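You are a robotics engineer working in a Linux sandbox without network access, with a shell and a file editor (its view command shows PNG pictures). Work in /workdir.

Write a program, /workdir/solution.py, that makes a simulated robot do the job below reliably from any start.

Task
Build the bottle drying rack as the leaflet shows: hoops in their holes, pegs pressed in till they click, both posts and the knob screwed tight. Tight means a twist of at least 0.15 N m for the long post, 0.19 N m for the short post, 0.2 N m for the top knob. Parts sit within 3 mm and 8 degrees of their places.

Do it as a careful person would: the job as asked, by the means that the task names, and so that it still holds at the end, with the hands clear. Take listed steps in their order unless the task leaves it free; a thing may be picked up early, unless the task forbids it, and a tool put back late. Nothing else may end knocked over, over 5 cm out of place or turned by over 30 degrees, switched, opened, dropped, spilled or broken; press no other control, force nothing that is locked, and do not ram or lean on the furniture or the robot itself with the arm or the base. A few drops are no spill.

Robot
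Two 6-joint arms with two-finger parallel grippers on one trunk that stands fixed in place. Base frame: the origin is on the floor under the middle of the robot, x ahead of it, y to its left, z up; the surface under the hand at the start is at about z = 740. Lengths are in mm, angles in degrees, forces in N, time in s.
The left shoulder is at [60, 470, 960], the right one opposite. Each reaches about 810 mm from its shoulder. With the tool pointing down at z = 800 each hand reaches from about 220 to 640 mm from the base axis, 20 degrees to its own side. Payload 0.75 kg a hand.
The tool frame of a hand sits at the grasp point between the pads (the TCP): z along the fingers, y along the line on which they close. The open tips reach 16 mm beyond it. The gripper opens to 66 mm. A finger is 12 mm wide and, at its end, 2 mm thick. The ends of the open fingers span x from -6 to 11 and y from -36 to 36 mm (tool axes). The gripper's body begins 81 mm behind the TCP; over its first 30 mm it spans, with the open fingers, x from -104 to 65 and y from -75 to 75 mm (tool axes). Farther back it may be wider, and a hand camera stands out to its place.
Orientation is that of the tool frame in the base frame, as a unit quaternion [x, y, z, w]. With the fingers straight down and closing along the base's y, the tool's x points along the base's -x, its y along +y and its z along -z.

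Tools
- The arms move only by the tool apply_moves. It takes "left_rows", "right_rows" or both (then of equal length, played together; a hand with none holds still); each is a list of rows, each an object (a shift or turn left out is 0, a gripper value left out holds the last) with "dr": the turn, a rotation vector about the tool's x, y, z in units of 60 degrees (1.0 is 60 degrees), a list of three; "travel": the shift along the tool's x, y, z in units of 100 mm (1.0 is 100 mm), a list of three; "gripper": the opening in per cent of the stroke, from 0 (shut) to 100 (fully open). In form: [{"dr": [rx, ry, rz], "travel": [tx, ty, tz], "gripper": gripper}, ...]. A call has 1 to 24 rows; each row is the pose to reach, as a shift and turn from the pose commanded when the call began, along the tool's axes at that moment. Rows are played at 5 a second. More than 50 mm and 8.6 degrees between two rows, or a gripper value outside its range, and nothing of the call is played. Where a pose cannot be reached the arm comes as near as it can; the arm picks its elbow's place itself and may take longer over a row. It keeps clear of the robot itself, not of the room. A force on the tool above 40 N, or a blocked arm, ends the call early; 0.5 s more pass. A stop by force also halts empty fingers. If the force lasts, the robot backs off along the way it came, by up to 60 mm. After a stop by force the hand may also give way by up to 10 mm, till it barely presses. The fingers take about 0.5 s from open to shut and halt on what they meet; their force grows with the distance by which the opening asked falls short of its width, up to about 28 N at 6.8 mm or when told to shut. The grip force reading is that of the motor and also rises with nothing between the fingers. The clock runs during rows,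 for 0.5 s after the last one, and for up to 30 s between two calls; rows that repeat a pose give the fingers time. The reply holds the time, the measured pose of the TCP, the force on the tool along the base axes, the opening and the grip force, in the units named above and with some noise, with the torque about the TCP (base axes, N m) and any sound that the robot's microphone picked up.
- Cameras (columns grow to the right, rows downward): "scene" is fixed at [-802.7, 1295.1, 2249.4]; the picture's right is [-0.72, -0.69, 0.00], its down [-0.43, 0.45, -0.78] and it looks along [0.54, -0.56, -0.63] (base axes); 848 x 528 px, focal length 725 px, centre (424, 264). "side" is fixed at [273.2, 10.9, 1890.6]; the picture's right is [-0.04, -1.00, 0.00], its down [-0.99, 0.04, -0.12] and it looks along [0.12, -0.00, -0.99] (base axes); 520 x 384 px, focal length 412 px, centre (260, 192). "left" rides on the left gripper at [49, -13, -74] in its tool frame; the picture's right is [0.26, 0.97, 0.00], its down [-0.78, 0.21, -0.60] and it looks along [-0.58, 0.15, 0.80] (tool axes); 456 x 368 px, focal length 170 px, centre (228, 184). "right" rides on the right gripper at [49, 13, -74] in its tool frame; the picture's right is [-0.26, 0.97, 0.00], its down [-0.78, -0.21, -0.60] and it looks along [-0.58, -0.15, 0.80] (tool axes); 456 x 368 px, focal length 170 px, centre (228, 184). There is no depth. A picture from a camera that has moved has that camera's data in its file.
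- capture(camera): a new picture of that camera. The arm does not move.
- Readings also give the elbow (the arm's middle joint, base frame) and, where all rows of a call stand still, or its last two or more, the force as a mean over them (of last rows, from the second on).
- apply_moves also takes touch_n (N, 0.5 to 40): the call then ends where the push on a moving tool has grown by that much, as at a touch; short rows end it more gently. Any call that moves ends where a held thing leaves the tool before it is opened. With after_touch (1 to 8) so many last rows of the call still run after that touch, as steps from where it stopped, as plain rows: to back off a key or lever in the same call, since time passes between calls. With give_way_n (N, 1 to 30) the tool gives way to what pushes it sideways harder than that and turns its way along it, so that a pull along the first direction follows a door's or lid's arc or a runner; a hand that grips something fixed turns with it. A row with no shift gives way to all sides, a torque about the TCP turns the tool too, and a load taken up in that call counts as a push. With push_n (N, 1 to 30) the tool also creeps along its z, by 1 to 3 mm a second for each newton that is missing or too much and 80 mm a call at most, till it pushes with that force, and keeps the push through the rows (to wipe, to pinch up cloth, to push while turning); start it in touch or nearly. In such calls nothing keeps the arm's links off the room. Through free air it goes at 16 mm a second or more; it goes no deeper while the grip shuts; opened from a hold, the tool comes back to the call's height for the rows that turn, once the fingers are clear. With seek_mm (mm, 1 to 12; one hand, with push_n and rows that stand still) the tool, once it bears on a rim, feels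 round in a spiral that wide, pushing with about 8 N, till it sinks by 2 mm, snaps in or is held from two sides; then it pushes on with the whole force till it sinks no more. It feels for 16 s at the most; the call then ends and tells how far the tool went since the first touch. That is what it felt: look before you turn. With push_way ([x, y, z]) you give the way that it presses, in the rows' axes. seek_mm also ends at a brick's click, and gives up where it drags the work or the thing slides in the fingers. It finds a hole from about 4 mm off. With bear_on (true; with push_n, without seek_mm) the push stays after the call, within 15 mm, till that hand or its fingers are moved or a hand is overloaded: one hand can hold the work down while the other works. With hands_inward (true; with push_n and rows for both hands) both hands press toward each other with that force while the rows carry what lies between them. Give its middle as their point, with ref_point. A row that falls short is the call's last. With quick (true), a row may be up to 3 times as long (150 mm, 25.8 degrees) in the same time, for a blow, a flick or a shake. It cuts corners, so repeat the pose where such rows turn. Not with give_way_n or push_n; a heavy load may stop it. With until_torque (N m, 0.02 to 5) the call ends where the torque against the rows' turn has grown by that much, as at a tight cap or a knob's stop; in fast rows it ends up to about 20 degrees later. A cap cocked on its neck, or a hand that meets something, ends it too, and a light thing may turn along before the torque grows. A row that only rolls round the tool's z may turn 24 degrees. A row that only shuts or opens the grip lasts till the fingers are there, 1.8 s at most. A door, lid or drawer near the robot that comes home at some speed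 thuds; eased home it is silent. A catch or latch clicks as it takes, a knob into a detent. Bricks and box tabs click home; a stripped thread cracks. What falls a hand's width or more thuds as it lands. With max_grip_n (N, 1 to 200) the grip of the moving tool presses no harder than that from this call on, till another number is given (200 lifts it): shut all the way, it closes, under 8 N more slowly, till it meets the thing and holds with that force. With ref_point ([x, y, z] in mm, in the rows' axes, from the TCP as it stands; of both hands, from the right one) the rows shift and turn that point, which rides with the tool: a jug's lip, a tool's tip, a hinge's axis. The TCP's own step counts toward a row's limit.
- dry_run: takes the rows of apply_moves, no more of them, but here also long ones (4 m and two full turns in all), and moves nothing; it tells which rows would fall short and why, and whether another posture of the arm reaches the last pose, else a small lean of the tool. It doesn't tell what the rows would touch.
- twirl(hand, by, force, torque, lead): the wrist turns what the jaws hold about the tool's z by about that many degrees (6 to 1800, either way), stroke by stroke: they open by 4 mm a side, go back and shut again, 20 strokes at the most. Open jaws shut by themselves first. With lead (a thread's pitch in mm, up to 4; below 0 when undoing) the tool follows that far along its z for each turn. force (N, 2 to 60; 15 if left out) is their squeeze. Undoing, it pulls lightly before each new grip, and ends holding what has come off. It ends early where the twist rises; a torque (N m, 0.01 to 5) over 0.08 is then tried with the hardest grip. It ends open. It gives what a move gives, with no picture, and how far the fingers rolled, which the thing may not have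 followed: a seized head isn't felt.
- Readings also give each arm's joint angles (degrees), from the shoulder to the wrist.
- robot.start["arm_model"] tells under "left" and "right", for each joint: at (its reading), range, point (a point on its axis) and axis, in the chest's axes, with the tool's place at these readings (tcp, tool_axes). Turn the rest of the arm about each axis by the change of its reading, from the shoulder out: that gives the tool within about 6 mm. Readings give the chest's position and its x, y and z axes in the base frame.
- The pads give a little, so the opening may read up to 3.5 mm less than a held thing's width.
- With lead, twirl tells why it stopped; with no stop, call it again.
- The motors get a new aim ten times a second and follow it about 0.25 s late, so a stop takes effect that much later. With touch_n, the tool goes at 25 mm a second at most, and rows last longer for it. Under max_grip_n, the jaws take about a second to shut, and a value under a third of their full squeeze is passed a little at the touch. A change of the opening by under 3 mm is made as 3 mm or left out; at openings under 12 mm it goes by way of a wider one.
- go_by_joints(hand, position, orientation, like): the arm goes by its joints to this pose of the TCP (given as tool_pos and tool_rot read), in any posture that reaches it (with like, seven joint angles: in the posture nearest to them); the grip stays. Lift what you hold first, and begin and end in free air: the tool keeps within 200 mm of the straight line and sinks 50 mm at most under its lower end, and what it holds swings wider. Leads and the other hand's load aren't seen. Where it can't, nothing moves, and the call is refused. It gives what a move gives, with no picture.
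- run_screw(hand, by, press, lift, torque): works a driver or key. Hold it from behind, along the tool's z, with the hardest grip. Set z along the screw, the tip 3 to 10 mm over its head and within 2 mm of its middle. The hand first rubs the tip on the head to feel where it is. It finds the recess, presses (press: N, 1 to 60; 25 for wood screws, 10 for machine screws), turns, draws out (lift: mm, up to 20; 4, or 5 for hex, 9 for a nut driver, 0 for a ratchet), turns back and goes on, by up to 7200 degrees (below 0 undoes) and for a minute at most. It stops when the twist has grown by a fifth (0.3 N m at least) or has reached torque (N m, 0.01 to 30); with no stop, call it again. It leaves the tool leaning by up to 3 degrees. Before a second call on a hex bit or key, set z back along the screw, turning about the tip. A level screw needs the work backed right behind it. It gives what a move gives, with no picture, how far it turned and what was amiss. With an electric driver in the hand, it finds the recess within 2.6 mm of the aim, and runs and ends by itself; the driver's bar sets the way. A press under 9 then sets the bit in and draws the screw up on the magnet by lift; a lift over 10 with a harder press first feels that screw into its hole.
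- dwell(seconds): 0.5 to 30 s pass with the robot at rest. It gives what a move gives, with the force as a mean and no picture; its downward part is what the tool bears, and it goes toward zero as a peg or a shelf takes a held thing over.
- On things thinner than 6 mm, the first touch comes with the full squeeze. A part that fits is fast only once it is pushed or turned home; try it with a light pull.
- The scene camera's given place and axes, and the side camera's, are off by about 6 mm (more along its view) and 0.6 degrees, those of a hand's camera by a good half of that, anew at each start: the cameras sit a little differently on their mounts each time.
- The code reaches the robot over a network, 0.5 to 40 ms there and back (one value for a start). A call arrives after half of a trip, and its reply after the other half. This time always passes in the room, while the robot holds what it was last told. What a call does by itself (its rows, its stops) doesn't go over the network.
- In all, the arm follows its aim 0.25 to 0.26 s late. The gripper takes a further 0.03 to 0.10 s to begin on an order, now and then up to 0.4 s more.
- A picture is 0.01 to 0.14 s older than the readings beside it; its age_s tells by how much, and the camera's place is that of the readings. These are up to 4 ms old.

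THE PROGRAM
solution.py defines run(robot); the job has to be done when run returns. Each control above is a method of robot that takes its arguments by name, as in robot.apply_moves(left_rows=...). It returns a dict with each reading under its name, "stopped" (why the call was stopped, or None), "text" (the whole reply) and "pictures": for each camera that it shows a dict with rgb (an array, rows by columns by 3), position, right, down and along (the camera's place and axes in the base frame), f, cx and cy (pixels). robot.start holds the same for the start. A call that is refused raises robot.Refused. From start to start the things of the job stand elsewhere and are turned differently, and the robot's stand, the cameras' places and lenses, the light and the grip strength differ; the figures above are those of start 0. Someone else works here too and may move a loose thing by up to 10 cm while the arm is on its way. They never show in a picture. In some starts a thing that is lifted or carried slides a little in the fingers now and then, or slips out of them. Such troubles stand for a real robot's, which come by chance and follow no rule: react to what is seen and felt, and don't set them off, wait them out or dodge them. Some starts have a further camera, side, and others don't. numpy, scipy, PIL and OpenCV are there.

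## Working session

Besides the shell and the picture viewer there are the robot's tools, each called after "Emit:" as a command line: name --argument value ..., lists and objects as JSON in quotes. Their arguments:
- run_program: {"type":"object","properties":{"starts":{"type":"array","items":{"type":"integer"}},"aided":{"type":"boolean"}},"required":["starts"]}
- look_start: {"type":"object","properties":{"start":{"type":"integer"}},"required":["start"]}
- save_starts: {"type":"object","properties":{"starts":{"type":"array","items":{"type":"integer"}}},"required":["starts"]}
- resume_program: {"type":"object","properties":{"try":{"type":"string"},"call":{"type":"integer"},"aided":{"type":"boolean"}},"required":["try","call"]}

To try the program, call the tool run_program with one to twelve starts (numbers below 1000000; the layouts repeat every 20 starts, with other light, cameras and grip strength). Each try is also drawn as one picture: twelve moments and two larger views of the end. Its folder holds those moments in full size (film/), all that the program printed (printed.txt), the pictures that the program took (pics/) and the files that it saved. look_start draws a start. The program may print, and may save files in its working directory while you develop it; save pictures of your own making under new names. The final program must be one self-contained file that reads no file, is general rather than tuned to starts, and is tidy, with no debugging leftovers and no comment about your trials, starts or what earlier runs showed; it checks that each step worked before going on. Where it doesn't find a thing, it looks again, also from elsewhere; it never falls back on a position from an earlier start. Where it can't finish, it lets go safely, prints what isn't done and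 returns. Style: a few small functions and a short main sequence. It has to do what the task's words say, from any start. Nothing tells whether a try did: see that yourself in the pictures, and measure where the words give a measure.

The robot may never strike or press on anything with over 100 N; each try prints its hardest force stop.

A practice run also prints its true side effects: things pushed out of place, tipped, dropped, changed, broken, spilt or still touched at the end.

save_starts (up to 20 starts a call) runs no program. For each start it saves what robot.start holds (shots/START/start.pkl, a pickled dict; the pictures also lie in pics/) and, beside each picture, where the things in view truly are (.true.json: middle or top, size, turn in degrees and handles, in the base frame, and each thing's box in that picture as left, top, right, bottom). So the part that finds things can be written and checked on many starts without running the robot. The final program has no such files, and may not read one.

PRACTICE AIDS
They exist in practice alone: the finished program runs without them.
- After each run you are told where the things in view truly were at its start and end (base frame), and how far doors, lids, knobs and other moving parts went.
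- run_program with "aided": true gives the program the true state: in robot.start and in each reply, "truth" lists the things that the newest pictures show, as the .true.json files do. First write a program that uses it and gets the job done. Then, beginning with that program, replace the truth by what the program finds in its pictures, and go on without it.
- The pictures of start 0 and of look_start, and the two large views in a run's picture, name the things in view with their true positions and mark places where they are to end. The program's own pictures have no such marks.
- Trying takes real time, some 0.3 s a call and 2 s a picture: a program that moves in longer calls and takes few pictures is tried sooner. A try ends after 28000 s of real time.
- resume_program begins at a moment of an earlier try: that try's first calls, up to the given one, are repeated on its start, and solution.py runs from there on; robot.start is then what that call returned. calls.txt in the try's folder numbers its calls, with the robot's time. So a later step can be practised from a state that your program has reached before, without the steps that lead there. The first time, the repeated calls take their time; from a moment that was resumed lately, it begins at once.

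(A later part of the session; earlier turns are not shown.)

```bash
cd /workdir && cat src/10_geometry* src/20_shapes* src/30_vision*
```

```text
"""Builds the bottle drying rack: hoops, pegs, then the tower of posts, crowns and knob.

Each arm first calibrates itself on the rack base. Things are found by their colours and
measured by fitting the outlines of simple models to the hand cameras' pictures.
Lengths are in mm, angles in degrees, poses are 4 x 4 matrices.
"""
import copy
import functools
import itertools

import cv2
import numpy as np
from numpy.linalg import inv, norm
from scipy.optimize import least_squares
from scipy.spatial import ConvexHull, cKDTree
from scipy.spatial.transform import Rotation

TABLE = 740.0
UP = np.array([0.0, 0.0, 1.0])


class Trouble(Exception):
    """A step did not work out."""


class Moved(Trouble):
    """A thing is not where it was last seen."""

    def __init__(self, thing):
        super().__init__(f"the {thing} is not where it was seen")
        self.thing = thing


# ------------------------------------------------------------------ geometry

def shift(x=0.0, y=0.0, z=0.0):
    pose = np.eye(4)
    pose[:3, 3] = x, y, z
    return pose


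def turn(x=0.0, y=0.0, z=0.0):
    pose = np.eye(4)
    pose[:3, :3] = cv2.Rodrigues(np.radians([x, y, z]))[0]
    return pose


def to_pose(six):
    return shift(*six[:3]) @ turn(*six[3:])


def to_six(pose):
    return np.r_[pose[:3, 3], Rotation.from_matrix(pose[:3, :3]).as_rotvec(degrees=True)]


def carry(pose, points):
    return np.asarray(points, float) @ pose[:3, :3].T + pose[:3, 3]


def bearing(vector):
    return np.degrees(np.arctan2(vector[1], vector[0]))


def lean(pose):
    """The angle between a pose's z axis and the vertical."""
    return np.degrees(np.arccos(np.clip(pose[2, 2], -1, 1)))


def wrap(angle, period=360):
    return (angle + period / 2) % period - period / 2


def between(start, goal, share):
    """The pose a share of the way along the straight line from start to goal."""
    return start @ to_pose(share * to_six(inv(start) @ goal))


def line(start, goal, pace, angle=6.5):
    """Poses along the straight line to the goal, at most that many mm and degrees apart."""
    change = to_six(inv(start) @ goal)
    count = int(max(norm(change[:3]) / pace, norm(change[3:]) / angle)) + 1
    return [between(start, goal, (i + 1) / count) for i in range(count)]


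def downward(heading, tilt=0.0, roll=0.0):
    """Fingers down, tipped by tilt toward the heading, then rolled about themselves."""
    return turn(z=heading) @ turn(y=180 - tilt) @ turn(z=roll)


def ramp(value, zero, one):
    return np.clip((value - zero) / (one - zero), 0, 1)


# ------------------------------------------------------------------ shapes
# A shape is a list of convex pieces, each (corner points, colour).

FLAT = ("white", "slate", "paper")
PLAIN = ("grey", "steel")
FLOOR, RIM, SOCKET_TOP = 18.0, 22.4, 30.0
BASE_HALF = (180.0, 90.0)
HOOP_SLOTS = [(x, -47.0) for x in (60.0, 100.0, 140.0)]
PEG_SLOTS = {colour: [(x, y) for x in (-15.0, -80.0, -145.0)]
             for colour, y in (("orange", -45.0), ("green", 50.0))}
STUD = (105.0, 40.0)
PIN = 12.0
PEG_LENGTH = {"orange": 87.0, "green": 142.0}
POST_BODY = {"long post": 95.0, "short post": 55.0}
STUD_LENGTH = 24.0
HUB = 14.0
CROWN_ARM = {"yellow": (38.4, 52.6), "blue": (25.1, 38.5)}
MAT_HALF, INSERT_HALF = (126.5, 118.5), (108.5, 126.5)


def rod(start, end, radius, end_radius=None, sides=24):
    start, end = np.array(start, float), np.array(end, float)
    axis = (end - start) / norm(end - start)
    first = np.cross(axis, [1, 0, 0] if abs(axis[0]) < 0.9 else [0, 1, 0])
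    first /= norm(first)
    angles = np.linspace(0, 2 * np.pi, sides, endpoint=False)
    ring = np.outer(np.cos(angles), first) + np.outer(np.sin(angles), np.cross(axis, first))
    return np.r_[start + radius * ring, end + (end_radius or radius) * ring]


def lathe(profile, at=(0.0, 0.0)):
    """The corner points of an upright round piece with these (height, radius) pairs."""
    return np.concatenate([rod((*at, z), (*at, z + 1), radius)[:24] for z, radius in profile])


def block(x, y, z):
    return np.array(list(itertools.product(x, y, z)), float)


def tube(points, radius, colour):
    return [(rod(a, b, radius, sides=12), colour) for a, b in zip(points, points[1:])]


def base_shape():
    tray = np.r_[block((-180, 180), (-90, 90), (6, FLOOR)), block((-179, 179), (-89, 89), [RIM])]
    sockets = [((x, y + side), "teal") for x, y in HOOP_SLOTS for side in (-25, 25)]
    sockets += [(at, colour) for colour, slots in PEG_SLOTS.items() for at in slots]
    return [(tray, "white")] + [(lathe([(FLOOR, 8.8), (SOCKET_TOP, 8.8)], at), colour)
                                for at, colour in sockets]


def tray_shape(half_x, half_y):
    corners = itertools.product((12 - half_x, half_x - 12), (12 - half_y, half_y - 12))
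    return [(np.concatenate([lathe([(2, 12), (9, 12)], at) for at in corners]), "slate")]


def hoop_shape():
    grip = np.r_[block((-5.5, 5.5), (-11, 11), (62, 73)), block((-4.5, 4.5), (-12, 12), (61, 74))]
    pieces = [(grip, "glossy teal")]
    for side in (-1, 1):
        bend = [(0, side * (13.5 + 11.5 * np.cos(a)), 57.5 + 11.5 * np.sin(a))
                for a in np.radians([0, 30, 60, 90])]
        leg = [(0, side * 25, 0), (0, side * 25, PIN + 1), *bend, (0, side * 10, 69)]
        pieces += tube(leg, 3.3, "glossy teal")
    return pieces


def peg_shape(colour):
    dome = [(PEG_LENGTH[colour] - 6 + 6 * np.sin(a), 5.9 * np.cos(a)) for a in (0, .5, 1, 1.4)]
    return [(lathe([(PIN + 3, 6.15)] + dome), colour), (lathe([(PIN, 8.95), (PIN + 3, 8.95)]), colour),
            (lathe([(0, 2.6), (1.5, 3.9), (PIN, 3.9)]), colour)]


def post_shape(name):
    top = POST_BODY[name]
    return [(lathe([(0, 13), (top, 13)]), "grey"),
            (lathe([(top, 4.2), (top + STUD_LENGTH, 4.2)]), "steel")]


def crown_shape(colour):
    knee, tip = CROWN_ARM[colour]
    pieces = [(lathe([(0, 15.8), (HUB, 15.8)]), colour)]
    for angle in (45, 135, 225, 315):
        arm = carry(turn(z=angle), [(12, 0, 6), (knee, 0, 7), (tip, 0, 30)])
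        pieces += tube(arm, 3.2, colour)
    return pieces


def knob_shape():
    return [(lathe([(0, 16), (26, 16), (32, 11)]), "glossy teal")]


def leaflet_shape():
    return [(np.r_[block((0, 3), (-210, 210), [3]), block((150, 153), (-210, 210), [310])], "paper")]


def skin(pieces, spacing):
    """Points all over the surfaces of convex pieces."""
    found = []
    for points in pieces:
        count = int(norm(np.ptp(points, axis=0)) / spacing) + 1
        first, second = np.triu_indices(count + 1)
        weights = np.c_[first, second - first, count - second] / count
        found.append((weights @ points[ConvexHull(points, qhull_options="QJ").simplices]).reshape(-1, 3))
    found = np.concatenate(found)
    return found[np.unique(np.round(found / spacing) @ (1e6, 1e3, 1), return_index=True)[1]]


def finger_pieces(opening):
    """The wedges of the two fingers, then their roots, in the tool frame."""
    wedge = np.r_[block((8.1, -1.8), (0.1, 1.9), [15.9]), block([18.6], (6.6, 24.5), [-36]),
                  block([-20.1], (5.1, 16), [-36])]
    knuckle = np.r_[wedge[4:], block((27, -29), (7, 30), (-44, -60))]
    root = block((20, -29), (8, 30), (-58, -76))
    return [(piece + [0, opening / 2, 0]) * [1, side, 1]
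            for piece in (wedge, knuckle, root) for side in (-1, 1)]


FINGER_SKIN = np.r_[skin(finger_pieces(0)[1:2], 3), skin(finger_pieces(0)[3::2], 8)]
BODY_SKIN = skin([block((-104, 65), (-75, 75), (-81, -111)), block((25, 78), (-38, 38), (-58, -81)),
                  block((-45, 45), (-45, 45), (-111, -240))], 10)


def hand_skin(opening):
    finger = FINGER_SKIN + (0, opening / 2, 0)
    return np.r_[finger, finger * (1, -1, 1), BODY_SKIN]


class Thing:
    """Something on the table. Its pose is None until it is found."""

    def __init__(self, name, shape, pose=None):
        self.name, self.shape, self.pose = name, shape, pose
        self.seat = None     # its pose on the base, once it is in place
        self.carrier = self  # the base, once it is fast on it

    def skin(self):
        return np.concatenate([skin([points], 6 if colour in FLAT else 3) for points, colour in self.shape])

    @property
    def place(self):
        return self.pose[:3, 3]

    def __repr__(self):
        return self.name


# ------------------------------------------------------------------ vision

HUES = {"teal": (150, 198, .2, .45), "green": (70, 140, .2, .5), "orange": (8, 38, .3, .6),
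        "yellow": (38, 62, .35, .65), "blue": (205, 240, .2, .35), "wood": (14, 52, .15, .3),
        "olive": (55, 160, .12, .25)}
CAMERA_PLAY = (.5, .5, .5, .15, .15, .15)
STEADY = (.2, .2, .2, .05, .05, .05)
ON_TABLE = (15, 15, .3, .1, .1, 8)
RESTING = (8, 8, 1.5, .3, .3, 8)


class Picture:
    """A hand camera's picture, with the camera's pose and a mask of the hand's own fingers."""

    def __init__(self, data, arm):
        self.data, self.arm, self.joints, self.opening = data, arm, arm.joints, arm.opening
        self.rgb = np.asarray(data["rgb"], np.float32)
        self.hsv = cv2.cvtColor(self.rgb / 255, cv2.COLOR_RGB2HSV)
        self.f, self.centre = data["f"], np.array([data["cx"], data["cy"]]) - 0.5
        self.place()

    def place(self):
        """Takes the camera's pose and the fingers' mask from the arm's calibration."""
        self.pose, self.tints = self.arm.camera(self.joints), {}
        blind = np.zeros(self.rgb.shape[:2], np.uint8)
        for piece in finger_pieces(self.opening):
            seen = carry(inv(self.arm.mount), piece)
            cv2.fillConvexPoly(blind, cv2.convexHull(self.pixels(seen[seen[:, 2] > 5]).astype(np.int32)), 1)
        blind[-40:] = 1
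        self.blind = cv2.dilate(blind, np.ones((3, 3))) > 0

    def pixels(self, points):
        """The pixels of points given in the camera's axes."""
        return points[..., :2] / np.maximum(points[..., 2:], 1) * self.f + self.centre

    def project(self, points):
        return self.pixels(carry(inv(self.pose), points))

    def tint(self, colour):
        """How well each pixel goes with a colour, from 0 to 1."""
        if colour not in self.tints:
            self.tints[colour] = self.match(colour).astype(np.float32)
        return self.tints[colour]

    def match(self, colour):
        hue, strength, light = np.moveaxis(self.hsv, 2, 0)
        if colour in HUES:
            low, high, pale, rich = HUES[colour]
            return (ramp(hue, low - 6, low + 6) * ramp(hue, high + 6, high - 6)
                    * ramp(strength, pale, rich) * ramp(light, .06, .14)
                    * (ramp(self.blueness() - self.arm.cast, .2, .5) if colour == "blue" else 1))
        if colour == "glossy teal":  # its wall mirrors the table
            return np.maximum(self.tint("teal"), self.tint("olive") * ramp(strength, .6, .45))
        if colour == "white":
            return ramp(strength, .4, .2) * ramp(light, .25, .4)
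        if colour == "paper":
            return ramp(strength, .36, .22)
        if colour == "black":
            return ramp(light, .45, .2)
        if colour == "slate":
            return ramp(self.blueness(), -.25, -.1) * ramp(strength, .6, .4)
        blueness = self.blueness() - self.arm.cast
        return ramp(blueness, -.36, -.22) * ramp(blueness, -.02, -.07) * ramp(strength, .45, .3)

    def blueness(self):
        smooth = cv2.GaussianBlur(self.rgb, (0, 0), 0.7) + 2
        return np.log(smooth[..., 2] / smooth[..., 0])


def sample(image, places):
    places = places.astype(np.float32)
    return cv2.remap(image, places[..., 0], places[..., 1], cv2.INTER_LINEAR,
                     borderMode=cv2.BORDER_REPLICATE)


def paint(picture, scene):
    """Draws the scene's pieces from far to near. Returns the drawing and the pieces' hulls."""
    view = inv(picture.pose)
    pieces = [(carry(view @ thing.pose, points), colour, thing)
              for thing in scene for points, colour in thing.shape]
    pieces.sort(key=lambda piece: (piece[1] not in FLAT, -norm(piece[0].mean(0))))
    drawing, hulls = np.full(picture.blind.shape, -1, np.int32), []
    for points, colour, thing in pieces:
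        points = points[points[:, 2] > 8]
        if len(points) > 2:
            pixels = picture.pixels(points)
            order = cv2.convexHull(pixels.astype(np.float32), returnPoints=False)[:, 0]
            cv2.fillConvexPoly(drawing, np.round(pixels[order] * 16).astype(np.int32),
                               len(hulls), shift=4)
            hulls.append((points[order], pixels[order], colour, thing))
    drawing[picture.blind] = len(hulls)
    return drawing, hulls


def trace(points, pixels, size):
    """Evenly spaced points on a hull's outline that lie in the picture, with their normals."""
    sides = np.roll(pixels, -1, 0) - pixels
    lengths = norm(sides, axis=1) + 1e-9
    ends = np.cumsum(lengths)
    along = np.arange(1, ends[-1], 2.5 if ends[-1] < 500 else 5)
    side = np.searchsorted(ends, along)
    share = (1 - (ends[side] - along) / lengths[side])[:, None]
    places = pixels[side] + share * sides[side]
    start, end = points[side], np.roll(points, -1, 0)[side]
    share = share * start[:, 2:] / (share * start[:, 2:] + (1 - share) * end[:, 2:])
    normals = sides[side, ::-1] * [1, -1] / lengths[side, None]
    inside = ((places > 4) & (places < np.array(size[::-1]) - 5)).all(1)
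    return (start + share * (end - start))[inside], places[inside], normals[inside]


def outline(picture, scene, wanted):
    """Where the wanted things' edges should show: {(thing, colour): (points, pixels, normals)}."""
    drawing, hulls = paint(picture, scene)
    colours = np.array([hull[2] for hull in hulls] + ["hand", "room"])
    found = {}
    for index, (points, pixels, colour, thing) in enumerate(hulls):
        if thing.carrier in wanted:
            points, places, normals = trace(points, pixels, drawing.shape)
            inner, outer, beyond = (drawing[tuple(np.round(places + d * normals).astype(int).T[::-1])]
                                    for d in (-1, 1.5, 3))
            shows = ((inner == index) & (outer < index) & (beyond < len(hulls))
                     & (colours[outer] != colour) & (colours[beyond] != colour))
            if shows.any():
                found.setdefault((thing.carrier, colour), []).append(
                    np.c_[carry(picture.pose, points), places, normals][shows])
    return {key: np.split(np.concatenate(rows), [3, 5], axis=1) for key, rows in found.items()}


def find_edges(picture, colour, places, normals, reach):
    """How far along each normal the colour ends, and whether it clearly does."""
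    steps = np.arange(-reach - 2, reach + 2.1, 0.5)
    lines = places[:, None] + steps[None, :, None] * normals[:, None]
    profile = sample(picture.rgb, lines)
    contrast = norm(profile[:, 2:-6] - profile[:, 6:-2], axis=2)
    tint = sample(picture.tint(colour), lines)
    drop = tint[:, 1:-7] - tint[:, 7:-1]
    if colour in PLAIN:
        score = .4 * drop + .6 * ramp(contrast, 0, 35) + contrast / 600
    else:
        score = drop * (.5 + .5 * ramp(contrast, 0, 40)) + contrast / 1000
    rows = np.arange(len(places))
    best = np.argmax(score * (1 - 0.3 * (steps[4:-4] / reach) ** 2), axis=1)
    near = profile[rows[:, None], best[:, None] + np.arange(9)]
    slopes = np.einsum("nkc,nc->nk", near[:, :-1] - near[:, 1:], near[:, 1] - near[:, 7])
    slopes = np.maximum(slopes, 0) ** 2
    fine = slopes @ (np.arange(8) / 2 - 1.75) / (slopes.sum(1) + 1e-9)
    return steps[4:-4][best] + fine, score[rows, best] > 0.3


def edge_slopes(picture, points, normals, frame):
    """How the points move along their normals, in pixels, per mm and degree of the frame."""
    seen = carry(inv(picture.pose), points)
    depth = seen[:, 2:]
    slope = np.c_[normals, -(normals * seen[:, :2]).sum(1, keepdims=True) / depth] * picture.f / depth
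    slope = slope @ picture.pose[:3, :3].T @ frame[:3, :3]
    return np.c_[slope, np.radians(np.cross(carry(inv(frame), points), slope))]


def fit(pictures, scene, loose, fixed=(), reaches=(8, 5, 3, 2, 2), play=CAMERA_PLAY):
    """Moves the loose things and the cameras till the outlines lie on the pictures' edges.

    loose maps a thing to (frame, doubt): how far it may shift and turn in that frame.
    Returns for each loose or fixed thing the share of its outline that matches, and its length.
    """
    movers = {**loose, **{picture: (picture.pose, play) for picture in pictures}}
    column = {mover: slice(6 * i, 6 * i + 6) for i, mover in enumerate(movers)}
    starts = {mover: inv(frame) @ mover.pose for mover, (frame, _) in movers.items()}
    prior = np.concatenate([doubt for _, doubt in movers.values()]) ** -2.0
    moves = np.zeros(len(prior))
    for reach in reaches:
        rows, misses, tally = [np.zeros((0, len(moves)))], [[]], {t: {} for t in (*loose, *fixed)}
        for picture in pictures:
            for (thing, colour), (points, places, normals) in outline(picture, scene, tally).items():
                miss, clear = find_edges(picture, colour, places, normals, reach)
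                tally[thing].setdefault(colour, []).extend(clear & (abs(miss) < 1))
                slopes = np.zeros((len(miss), len(moves)))
                for mover, sign in ((picture, -1), (thing, 1)):
                    if mover in movers:
                        slopes[:, column[mover]] = sign * edge_slopes(picture, points, normals, movers[mover][0])
                rows.append(slopes[clear])
                misses.append(miss[clear])
        moves += robust_step(np.concatenate(rows), np.concatenate(misses), prior, moves, reach)
        for mover, (frame, _) in movers.items():
            mover.pose = frame @ to_pose(moves[column[mover]]) @ starts[mover]
        for thing in scene:
            if thing.carrier is not thing:
                thing.pose = thing.carrier.pose @ thing.seat
    return {thing: match_share(list(hits.values())) for thing, hits in tally.items()}


def match_share(groups):
    """The share of an outline that matches, small parts of it counting for more, and its length."""
    lengths = np.array([len(group) for group in groups])
    shares = np.array([np.mean(group) for group in groups])
    return float(shares @ lengths ** 0.5 / max(sum(lengths ** 0.5), 1)), int(lengths.sum())


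def robust_step(slopes, misses, prior, moves, reach):
    step = np.zeros(len(moves))
    for scale in np.array([.6, .4, .25, .2]) * reach:
        weights = 1 / (1 + ((misses - slopes @ step) / scale) ** 2) ** 2 / max(.7, reach / 4) ** 2
        step = np.linalg.solve(slopes.T @ (slopes * weights[:, None]) + np.diag(prior),
                               slopes.T @ (weights * misses) - prior * moves)
    return step


def about(thing, doubt):
    """A thing's doubt, taken about its origin along the room's axes."""
    return {thing: (shift(*thing.pose[:3, 3]), doubt)}
```

```bash
cd /workdir && cat src/35_search* src/40_arm* src/45_calib* src/50_world*
```

```text
GRID = 3.0
ALIKE = {"grey": ["white"], "paper": ["white"], "glossy teal": ["teal", "green"]}


def probes(shape):
    """Points that should show the shape's colours, with their weights."""
    found = []
    for points, colour in shape:
        middle = (points.min(0) + points.max(0)) / 2
        if colour in FLAT:
            for spot in block(*[np.linspace(-1, 1, 4)] * 2, [0]):
                edge, rim = middle * (1, 1, 0) + spot * (points - middle).max(0), np.trunc(spot)
                found.append((edge - 10 * rim + (0, 0, middle[2]), colour, 0.5))
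                found += [(edge + 10 * rim, "wood", 0.3)] * int(rim.any())
        elif colour != "steel":
            axis = np.linalg.svd(points - middle, full_matrices=False)[2][0]
            count = int(((points - middle) @ axis).max() / 12)
            found += [(middle + axis * 10 * i, colour, 1.0) for i in range(-count, count + 1)]
    return found


def layer(views, colour, height, xs, ys, slack):
    """Seen from above: how well each place at that height has the colour, in all views."""
    places = np.stack(np.broadcast_arrays(xs[None], ys[:, None], height), axis=2)
    total, count = 0.02, 0.1
    for picture, free in views:
        seen = carry(inv(picture.pose), places)
        pixels = picture.pixels(seen)
        inside = (abs(pixels - picture.centre) < picture.centre).all(2) & (seen[..., 2] > 40)
        weight = inside * sample(free, pixels) * ramp(norm(seen, axis=2), 900, 300)
        total, count = total + weight * sample(picture.tint(colour), pixels), count + weight
    wide = 2 * int(slack / GRID) + 1
    view = (total / count).astype(np.float32)
    if colour in ("grey", "orange"):
        view = cv2.morphologyEx(view, cv2.MORPH_TOPHAT, np.ones((17, 17)))
    return cv2.GaussianBlur(cv2.dilate(view, np.ones((wide, wide))), (0, 0), 0.7 + slack / GRID / 2)


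def search(pictures, shape, stance, yaws, area, known=(), slack=0.0, count=3):
    """The poses in the area (x, x, y, y) at which the shape's colours fit best, best first.

    Where known things of a like colour cover the pictures, these do not count.
    """
    alike = {"paper", *(colour for _, colour in shape), *ALIKE.get(shape[0][1], ())}
    known = [Thing(t.name, [piece for piece in t.shape if piece[1] in alike], t.pose) for t in known]
    views = [(picture, np.float32(paint(picture, known)[0] < 0)) for picture in pictures]
    marks = [(carry(stance, point), colour, weight) for point, colour, weight in probes(shape)]
    border = int(max(norm(mark[0][:2]) for mark in marks) / GRID) + 2
    xs, ys = (np.arange(low - border * GRID, high + border * GRID, GRID) for low, high in (area[:2], area[2:]))
    rows, columns = len(ys) - 2 * border, len(xs) - 2 * border
    layers, scores = {}, np.zeros((len(yaws), rows, columns), np.float32)
    for point, colour, weight in marks:
        key = colour, 4 * round(point[2] / 4)
        if key not in layers:
            layers[key] = layer(views, *key, xs, ys, slack)
        for score, yaw in zip(scores, yaws):
            x, y = np.round(carry(turn(z=yaw), point)[:2] / GRID).astype(int) + border
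            score += weight * layers[key][y:y + rows, x:x + columns]
    best, found = scores.max(0) / sum(mark[2] for mark in marks), []
    for _ in range(count):
        y, x = np.unravel_index(best.argmax(), best.shape)
        pose = shift(xs[x + border], ys[y + border]) @ turn(z=yaws[scores[:, y, x].argmax()]) @ stance
        found.append((float(best[y, x]), pose))
        cv2.circle(best, (int(x), int(y)), 8, -1, -1)
    return found


# ------------------------------------------------------------------ arms

UPPER_ARM, FOREARM, HAND = 305.9, 300.0, 199.7
JOINT_RANGE = np.array([(-170, 170), (-88, 81), (24, 160), (-150, 150), (12, 122), (-170, 170)])
JOINT_FRICTION = np.array([0.36, 0.72, 0.47, 0.1, 0.12, 0.38])
JOINT_STIFFNESS = np.array([1.0, 4.3, 4.6, 1.0, 1.6, 0.3])  # N m for each degree
MOUNTS = {"left": (48.5, -13, -73.5, -31.15, -24.0, 72.42),
          "right": (48.5, 13, -73.5, -25.68, -33.35, 100.82)}
STROKE = 66.0
JAW_ROOM = 16.0


class Arm:
    """One arm. Poses given to it and read from it are true ones, once it is calibrated."""

    def __init__(self, robot, name):
        self.robot, self.name = robot, name
        self.side = 1 if name == "left" else -1
        self.shoulder = np.add(robot.start["chest position"], robot.start["arm_model"][name]["point"][1])
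        self.offsets = np.zeros(6)
        self.mount = to_pose(MOUNTS[name])
        self.cast = 0.0         # the camera's colour cast
        self.held = self.grasp = self.width = None
        self.snaps = 0
        self.home = shift(300, 440 * self.side, 1030) @ downward(0)
        self.read(robot.start)
        self.command = self.joints + self.sag(self.joints)

    def forward(self, joints):
        waist, shoulder, elbow, twist, pitch, roll = joints
        return (shift(*self.shoulder) @ turn(z=waist) @ turn(y=shoulder) @ shift(z=UPPER_ARM)
                @ turn(y=elbow) @ shift(z=FOREARM) @ turn(z=twist) @ turn(y=pitch)
                @ shift(z=HAND) @ turn(z=roll))

    def inverse(self, pose):
        wrist = pose[:3, 3] - HAND * pose[:3, 2] - self.shoulder
        bend = (wrist @ wrist - UPPER_ARM ** 2 - FOREARM ** 2) / (2 * UPPER_ARM * FOREARM)
        elbow = np.arccos(np.clip(bend, -1, 1))
        shoulder = (np.arctan2(norm(wrist[:2]), wrist[2])
                    - np.arctan2(FOREARM * np.sin(elbow), UPPER_ARM + FOREARM * np.cos(elbow)))
        arm = [bearing(wrist), np.degrees(shoulder), np.degrees(elbow)]
        hand = (turn(z=arm[0]) @ turn(y=arm[1] + arm[2]))[:3, :3].T @ pose[:3, :3]
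        return np.r_[arm, bearing(hand[:, 2]), lean(hand), bearing(hand[2] * [-1, 1, 0])]

    def posture(self, pose):
        """The joint readings at which the hand is truly in a pose."""
        return self.inverse(pose) - self.offsets

    def true_pose(self, joints):
        return self.forward(joints + self.offsets)

    @property
    def pose(self):
        return self.true_pose(self.joints)

    def camera(self, joints):
        return self.true_pose(joints) @ self.mount

    def reaches(self, pose, margin=0.0):
        joints = self.posture(pose)
        return bool(((joints > JOINT_RANGE[:, 0] + margin) & (joints < JOINT_RANGE[:, 1] - margin)).all())

    def heading(self, point):
        return bearing(np.subtract(point[:2], self.shoulder[:2]))

    def read(self, reply):
        pose = shift(*reply[self.name + "_tool_pos"])
        pose[:3, :3] = Rotation.from_quat(reply[self.name + "_tool_rot"]).as_matrix()
        self.joints = self.inverse(pose)
        self.opening = reply[self.name + "_opening"]
        self.force = np.array(reply[self.name + "_contact_force"])
        self.twist = reply[self.name + "_torque"][2]
        self.reply = reply
        self.snaps += "snap" in str(reply.get("heard"))

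    def call(self, control, **arguments):
        try:
            self.read(getattr(self.robot, control)(**arguments))
        except self.robot.Refused as reason:
            raise Trouble(f"the {self.name} arm refused {control}: {reason}")
        return self.reply

    def move(self, steps, gripper=None, **limit):
        """Plays steps (shift and turn from the commanded pose). Returns whether the limit ended them."""
        rows = [{"travel": (step[:3] / 100).tolist(), "dr": (step[3:] / 60).tolist()} for step in steps]
        if gripper is not None:
            rows[0]["gripper"] = 100 * min(gripper / STROKE, 1)
        stopped = self.call("apply_moves", **{self.name + "_rows": rows}, **limit)["stopped"]
        self.command = self.inverse(self.forward(self.command) @ to_pose(steps[-1]))
        if stopped:
            self.command = self.joints + self.sag(self.joints)
            if not limit:
                raise Trouble(f"the {self.name} arm {stopped}")
        return bool(stopped)

    @staticmethod
    def sag(joints):
        """How far the command has to lead each joint to bear the arm's weight."""
        upper, fore, hand = np.sin(np.radians(np.cumsum(joints[[1, 2, 4]])))
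        return -np.array([0, 1.1 * upper + 0.5 * fore, 0.55 * fore + 0.2 * hand, 0, 0.4 * hand, 0])

    def lead(self):
        """The part of the command's lead that friction accounts for."""
        return np.clip(self.command - self.joints - self.sag(self.joints), -JOINT_FRICTION, JOINT_FRICTION)

    def play(self, poses, gripper=None, force=0.0):
        """Aims at the poses in turn, leading each joint by its sag, its friction and a push downward."""
        joints, lead = self.joints, self.lead()
        levers = [self.pose[2, 3] - self.true_pose(joints + step)[2, 3] for step in np.eye(6)]
        push = force * np.degrees(levers) / 1000 / JOINT_STIFFNESS
        aims = [self.forward(self.command)]
        for target in map(self.posture, poses):
            moving = abs(target - joints) > 0.06
            lead = np.where(moving, np.sign(target - joints) * JOINT_FRICTION, lead)
            joints = np.where(moving, target, joints)
            aims += line(aims[-1], self.forward(joints + self.sag(joints) + lead + push), 49, 8.4)
        for first in range(0, len(aims) - 1, 24):
            self.move([to_six(inv(aims[first]) @ aim) for aim in aims[first + 1:first + 25]], gripper)

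    def run(self, poses, gripper=None):
        """Goes through poses in free air and eases to a halt."""
        poses = [self.pose, *poses]
        poses[-1:] = [between(poses[-2], poses[-1], share) for share in (.65, .93, 1, 1)]
        self.play(poses[1:], gripper)
        self.command = self.joints + self.sag(self.joints) + self.lead()

    def glide(self, goal, pace=30.0, gripper=None):
        self.run(line(self.pose, goal, pace), gripper)

    def settle(self, goal, within=1.5):
        """Goes to a pose, and again while the TCP, or the foot of what it holds, is off it."""
        point = inv(self.grasp)[:, 3] if self.held else (0, 0, 0, 1)
        for _ in range(5):
            self.glide(goal, pace=6)
            if norm((self.pose - goal)[:3] @ point * (1, 1, 0.4)) < within:
                break

    def push(self, goal):
        """Aims slowly at a pose. What is in the way is pressed with about 1.3 N for each mm."""
        self.play(line(self.pose, goal, 2.5) + [goal])

    def press(self, over, force):
        """Presses straight down with a force, keeping right over or under a pose."""
        self.play([shift(z=self.pose[2, 3] - over[2, 3] - 1) @ over] * 3, force=force)

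    def relax(self):
        """Stops pressing."""
        self.play([self.pose] * 2)

    def roll(self, angle, pace=23.0, **limit):
        steps = np.linspace(0, [0, 0, 0, 0, 0, angle], int(abs(angle) / pace) + 2)[1:]
        return self.move(steps, **limit)

    def grip(self, opening):
        self.move(np.zeros((3, 6)), opening)

    def holds(self, width):
        return abs(self.opening + 1 - width) < 3

    def look(self):
        return Picture(self.robot.capture(camera=self.name)["pictures"][self.name], self)


# ------------------------------------------------------------------ calibration

def view_pose(arm, target, height, roll=0.0, tilt=0.0):
    """A pose that high over the target, from which the camera sees it clear of the fingers."""
    for tilt in np.arange(tilt, 50, 5):
        distance = height / np.cos(np.radians(tilt))
        pose = shift(*target) @ downward(arm.heading(target), tilt, roll) @ shift(distance / 12, 0, -distance)
        if arm.reaches(pose, margin=10):
            return pose
    raise Trouble(f"the {arm.name} arm cannot look at {np.round(target)}")


def sight_fingers(arm, pictures):
    """Finds the camera's place on the hand from the fingers, which all pictures share."""
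    blend = Picture({**pictures[0].data, "rgb": np.mean([picture.rgb for picture in pictures], axis=0)}, arm)
    blend.pose, blend.blind = arm.mount, np.zeros_like(blend.blind)
    pieces = [(piece, "black") for piece in finger_pieces(pictures[0].opening)]
    tips, roots = Thing("tips", pieces[:2], np.eye(4)), Thing("roots", pieces[2:], np.eye(4))
    quality = fit([blend], [tips, roots], {}, [tips], (16, 12, 8, 5, 3, 2, 2), (4, 4, 8, .5, .5, .5))
    if quality[tips][0] < 0.6:
        raise Trouble(f"the {arm.name} camera does not show the fingers")
    arm.mount = blend.pose
    return blend, np.concatenate([piece for piece, _ in tips.shape])


def sight_base(picture, base):
    """Finds the base in one picture and poses the camera to agree. Returns where it seems to be."""
    for _, pose in search([picture], base.shape, shift(z=TABLE), np.arange(0, 360, 4),
                          (250, 720, -300, 300), slack=6, count=2):
        seen, trial = Thing(base.name, base.shape, pose), copy.copy(picture)
        share, length = fit([trial], [seen], {}, [seen], (12, 10, 8, 5, 3, 2, 2), (20, 20, 20, 4, 4, 4))[seen]
        if share > 0.7 and length > 180:
            base.pose = pose if base.pose is None else base.pose
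            picture.pose = base.pose @ inv(pose) @ trial.pose
            return pose[:3, 3]
    return None


def gather_views(arm, base):
    """Pictures of the base from all sorts of postures."""
    views, target = [], None
    guesses = itertools.cycle([(450, 30), (520, 60), (400, -40), (500, -80)])
    postures = [(300, 0, 0), (210, 60, 0), (280, 100, 10), (200, 15, 30), (210, -50, 0), (280, -90, 0)]
    for height, roll, tilt in postures * 2:
        if target is None:
            height, (x, y) = 300, next(guesses) * np.array([1, arm.side])
        else:
            x, y = min(target[0], 520), target[1]
        arm.glide(view_pose(arm, (x, y, TABLE), height, -arm.side * roll, tilt))
        picture = arm.look()
        seen = sight_base(picture, base)
        if seen is not None:
            views.append(picture)
            target = seen
        if len(views) == len(postures):
            break
    if len(views) < 4:
        raise Trouble(f"the {arm.name} camera does not find the rack base")
    return views


def solve_offsets(views, fingers, scene):
    """Fits the joints' offsets and the cameras' mounts to views that agree with the scene."""
    marks = np.array([carry(thing.pose, points.mean(0)) for thing in scene for points, _ in thing.shape])
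    sightings = []
    for view in views:
        seen = carry(inv(view.pose), marks)
        near = (abs(view.pixels(seen) - view.centre) < view.centre).all(1) & (norm(seen, axis=1) < 650)
        sightings.append((view, marks[near], view.pixels(seen[near])))

    def misses(guess):
        move = shift(*guess[:2]) @ turn(z=guess[2])
        found = [guess[:3] / 100]
        for (arm, (blend, tips)), own in zip(fingers.items(), guess[3:].reshape(-1, 12)):
            arm.offsets, arm.mount = own[:6], blend.pose @ to_pose(own[6:])
            found += [own / np.repeat([3, 3, 3, 0.6], 3),
                      blend.pixels(carry(inv(arm.mount), tips)) - blend.project(tips)]
        for view, points, pixels in sightings:
            found.append(view.pixels(carry(inv(view.arm.camera(view.joints)) @ move, points)) - pixels)
        return np.concatenate([part.ravel() for part in found])

    best = least_squares(misses, np.zeros(3 + 12 * len(fingers)), loss="soft_l1", f_scale=0.7).x
    quality = np.median(abs(misses(best)))
    for thing in scene:
        thing.pose = shift(*best[:2]) @ turn(z=best[2]) @ thing.pose
    return quality


# ------------------------------------------------------------------ what is on the table

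class Part(Thing):
    """A part of the rack. Its origin is at its foot, its seat is its pose on the base."""

    def __init__(self, name, shape, period, grips, rest, rise=0.0):
        super().__init__(name, shape)
        self.period = period  # it looks the same after such a turn about its axis
        self.grips = grips    # where it can be held: (height over its foot, heading, thickness)
        self.rest = rest      # its axis' height when it lies on its side
        self.rise = rise      # what it adds to the tower's height
        self.middle = np.array([0, 0, HUB / 2 if period == 90 else max(grips)[0] * 0.6])
        self.girth = max(norm(points[:, :2], axis=1).max() for points, _ in shape)

    def width(self, grasp):
        """Its thickness between the fingers."""
        return min(self.grips, key=lambda grip: abs(wrap(bearing(grasp[:, 1]) - 90 - grip[1], 180)))[2]


class Bench:
    """The arms and all that is known of the table."""

    def __init__(self, robot):
        self.arms = self.right, self.left = Arm(robot, "right"), Arm(robot, "left")
        self.base, self.leaflet = Thing("rack base", base_shape()), Thing("leaflet", leaflet_shape())
        self.mat, self.insert = Thing("mat", tray_shape(*MAT_HALF)), Thing("insert", tray_shape(*INSERT_HALF))
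        self.hoops = [Part("hoop", hoop_shape(), 180, [(75, 90, 11), (45, 0, 56.6)], 4.5) for _ in HOOP_SLOTS]
        self.pegs = {colour: [Part(f"{colour} peg", peg_shape(colour), 10, grips, 7.5) for _ in range(3)]
                     for colour, grips in (("orange", [(77, 0, 12)]), ("green", [(95, 0, 12), (132, 0, 12)]))}
        self.posts = [Part(name, post_shape(name), 10, [(top - 8, 0, 26)], 13, top)
                      for name, top in POST_BODY.items()]
        self.crowns = [Part(f"{colour} crown", crown_shape(colour), 90, [(18.5, 0, 31)], None, HUB)
                       for colour in CROWN_ARM]
        self.knob = Part("top knob", knob_shape(), 10, [(29, 0, 32)], 16)
        self.parts = [*self.hoops, *self.pegs["orange"], *self.pegs["green"], *self.crowns, self.knob, *self.posts]
        self.area = None

    def loose(self):
        return [part for part in self.parts if part.seat is None and all(arm.held is not part for arm in self.arms)]

    def seated(self):
        return [part for part in self.parts if part.seat is not None]

    def arm_for(self, part):
        return self.right if part in (*self.posts, *self.crowns, self.knob) else self.left

    def half(self, arm):
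        """The part of the table that an arm searches, as (x, x, y, y)."""
        near, _, right, left = self.area
        return (near, 780, -100, left) if arm is self.left else (near, 780, right, 100)

    def scene(self, *without):
        """All things that have been found, with those in a hand or on the base put in place."""
        for part in self.seated():
            part.pose = self.base.pose @ part.seat
        for arm in self.arms:
            if arm.held:
                arm.held.pose = arm.pose @ inv(arm.grasp)
        things = [self.base, self.leaflet, self.mat, self.insert, *self.parts]
        return [thing for thing in things if thing.pose is not None and thing not in without]

    def tower_seat(self):
        """The seat of the tower's next part."""
        return shift(*STUD, FLOOR + sum(part.rise for part in self.seated()))

    def ground(self, point):
        """The height of the surface at a point."""
        tower = self.base.pose @ self.tower_seat()
        if norm(tower[:2, 3] - point[:2]) < 13:
            return tower[2, 3]
        for thing, half, top in ((self.base, BASE_HALF, FLOOR), (self.mat, MAT_HALF, 5), (self.insert, INSERT_HALF, 5)):
            if thing.pose is not None and (abs(carry(inv(thing.pose), point)[:2]) < half).all():
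                return TABLE + top
        return TABLE

    def obstacles(self, *without, over=TABLE):
        points = np.concatenate([carry(thing.pose, thing.skin) for thing in self.scene(*without)])
        return cKDTree(points[points[:, 2] > over + 5], balanced_tree=False)


def gap(obstacles, poses, points, enough=20.0):
    """How near these points of the tool frame come to the obstacles in any of the poses."""
    moved = np.concatenate([carry(pose, points) for pose in poses])
    moved = moved[moved[:, 2] < obstacles.maxes[2] + enough]
    return obstacles.query(moved, distance_upper_bound=enough)[0].min(initial=enough)


def stances(part, floor):
    """The ways a part may stand or lie, each with the turns to try and its look-alikes."""
    yield shift(z=floor), np.arange(0, part.period, 10 if part.period == 10 else 6), [np.eye(4)]
    if part.rest:
        middle = part.middle[2]
        ends = [np.eye(4), shift(z=2 * middle) @ turn(y=180)]
        yield shift(-middle, 0, floor + part.rest) @ turn(y=90), np.arange(0, 360, 8), ends


def likeness(bench, part, pose, pictures):
    """Fits a part to the pictures, starting from a pose. Returns how well it matches, and its pose."""
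    trial, views = Thing(part.name, part.shape, pose), [copy.copy(picture) for picture in pictures]
    share, length = fit(views, bench.scene(part) + [trial], about(trial, RESTING), (), (6, 5, 4, 3, 2, 2))[trial]
    return share * ramp(length, 20, 60), trial.pose


def locate(bench, part, pictures, area, floor=TABLE + 3):
    """Searches the pictures for a part, standing or lying. Returns its pose or None."""
    best = 0.5, None
    for stance, yaws, variants in stances(part, floor):
        for score, pose in search(pictures, part.shape, stance, yaws, area, bench.scene(part)):
            for variant in variants if score > 0.35 else ():
                guess = shift(z=bench.ground(carry(pose, part.middle)) - floor) @ pose @ variant
                share, found = likeness(bench, part, guess, pictures)
                if share * score ** 0.5 > best[0]:
                    best = share * score ** 0.5, found
        if best[0] > 0.7:
            break
    return best[1]


def locate_base(bench, pictures):
    """Fits the base where it is thought to be or, failing that, where the pictures show it."""
    def poses():
        yield base.pose
        for _, pose in search(pictures, base.shape, shift(z=TABLE), np.arange(0, 360, 4), (250, 720, -350, 350), slack=6):
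            yield pose

    base, before = bench.base, bench.base.pose
    for base.pose in poses():
        trials = [copy.copy(picture) for picture in pictures]
        share, length = fit(trials, bench.scene(), about(base, ON_TABLE), (), (14, 10, 8, 5, 3, 2, 2), STEADY)[base]
        if share > 0.6 and length > 180:
            return
    base.pose = before
    raise Moved(base)


def table_area(pictures):
    """The table top's extent as (x, x, y, y)."""
    xs, ys = np.arange(120, 800, 4.0), np.arange(-800, 800, 4.0)
    wood = layer([(picture, np.float32(~picture.blind)) for picture in pictures], "wood", TABLE, xs, ys, 0)
    wood = cv2.morphologyEx(np.uint8(wood > 0.8), cv2.MORPH_OPEN, np.ones((3, 3)))
    _, _, boxes, _ = cv2.connectedComponentsWithStats(wood)
    x, y, wide, long, _ = max(boxes[1:], key=lambda box: box[4])
    return xs[x], xs[x + wide - 1], ys[y], ys[y + long - 1]


def place_fixtures(bench, pictures):
    """Finds the leaflet and the two trays, and the tray's tint in each camera."""
    foot = [(block((0, 100), (-210, 210), (0, 1)), "paper")]
    bench.leaflet.pose = search(pictures, foot, shift(z=TABLE), np.arange(-40, 40, 2), (520, 820, -300, 300),
                                [bench.base])[0][1]
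    for arm, tray, area in ((bench.left, bench.insert, (300, 600, 120, 540)),
                            (bench.right, bench.mat, (300, 600, -580, -200))):
        own = [picture for picture in pictures if picture.arm is arm]
        tray.pose = search(own, tray.shape, shift(z=TABLE), np.arange(0, 180, 3), area, [bench.base])[0][1]
        fit(own, bench.scene(), about(tray, ON_TABLE), [bench.base], (8, 5, 3))
        inside = [picture.blueness()[paint(picture, [tray])[0] == 0] for picture in own]
        arm.cast = float(np.median(np.concatenate(inside)))
```

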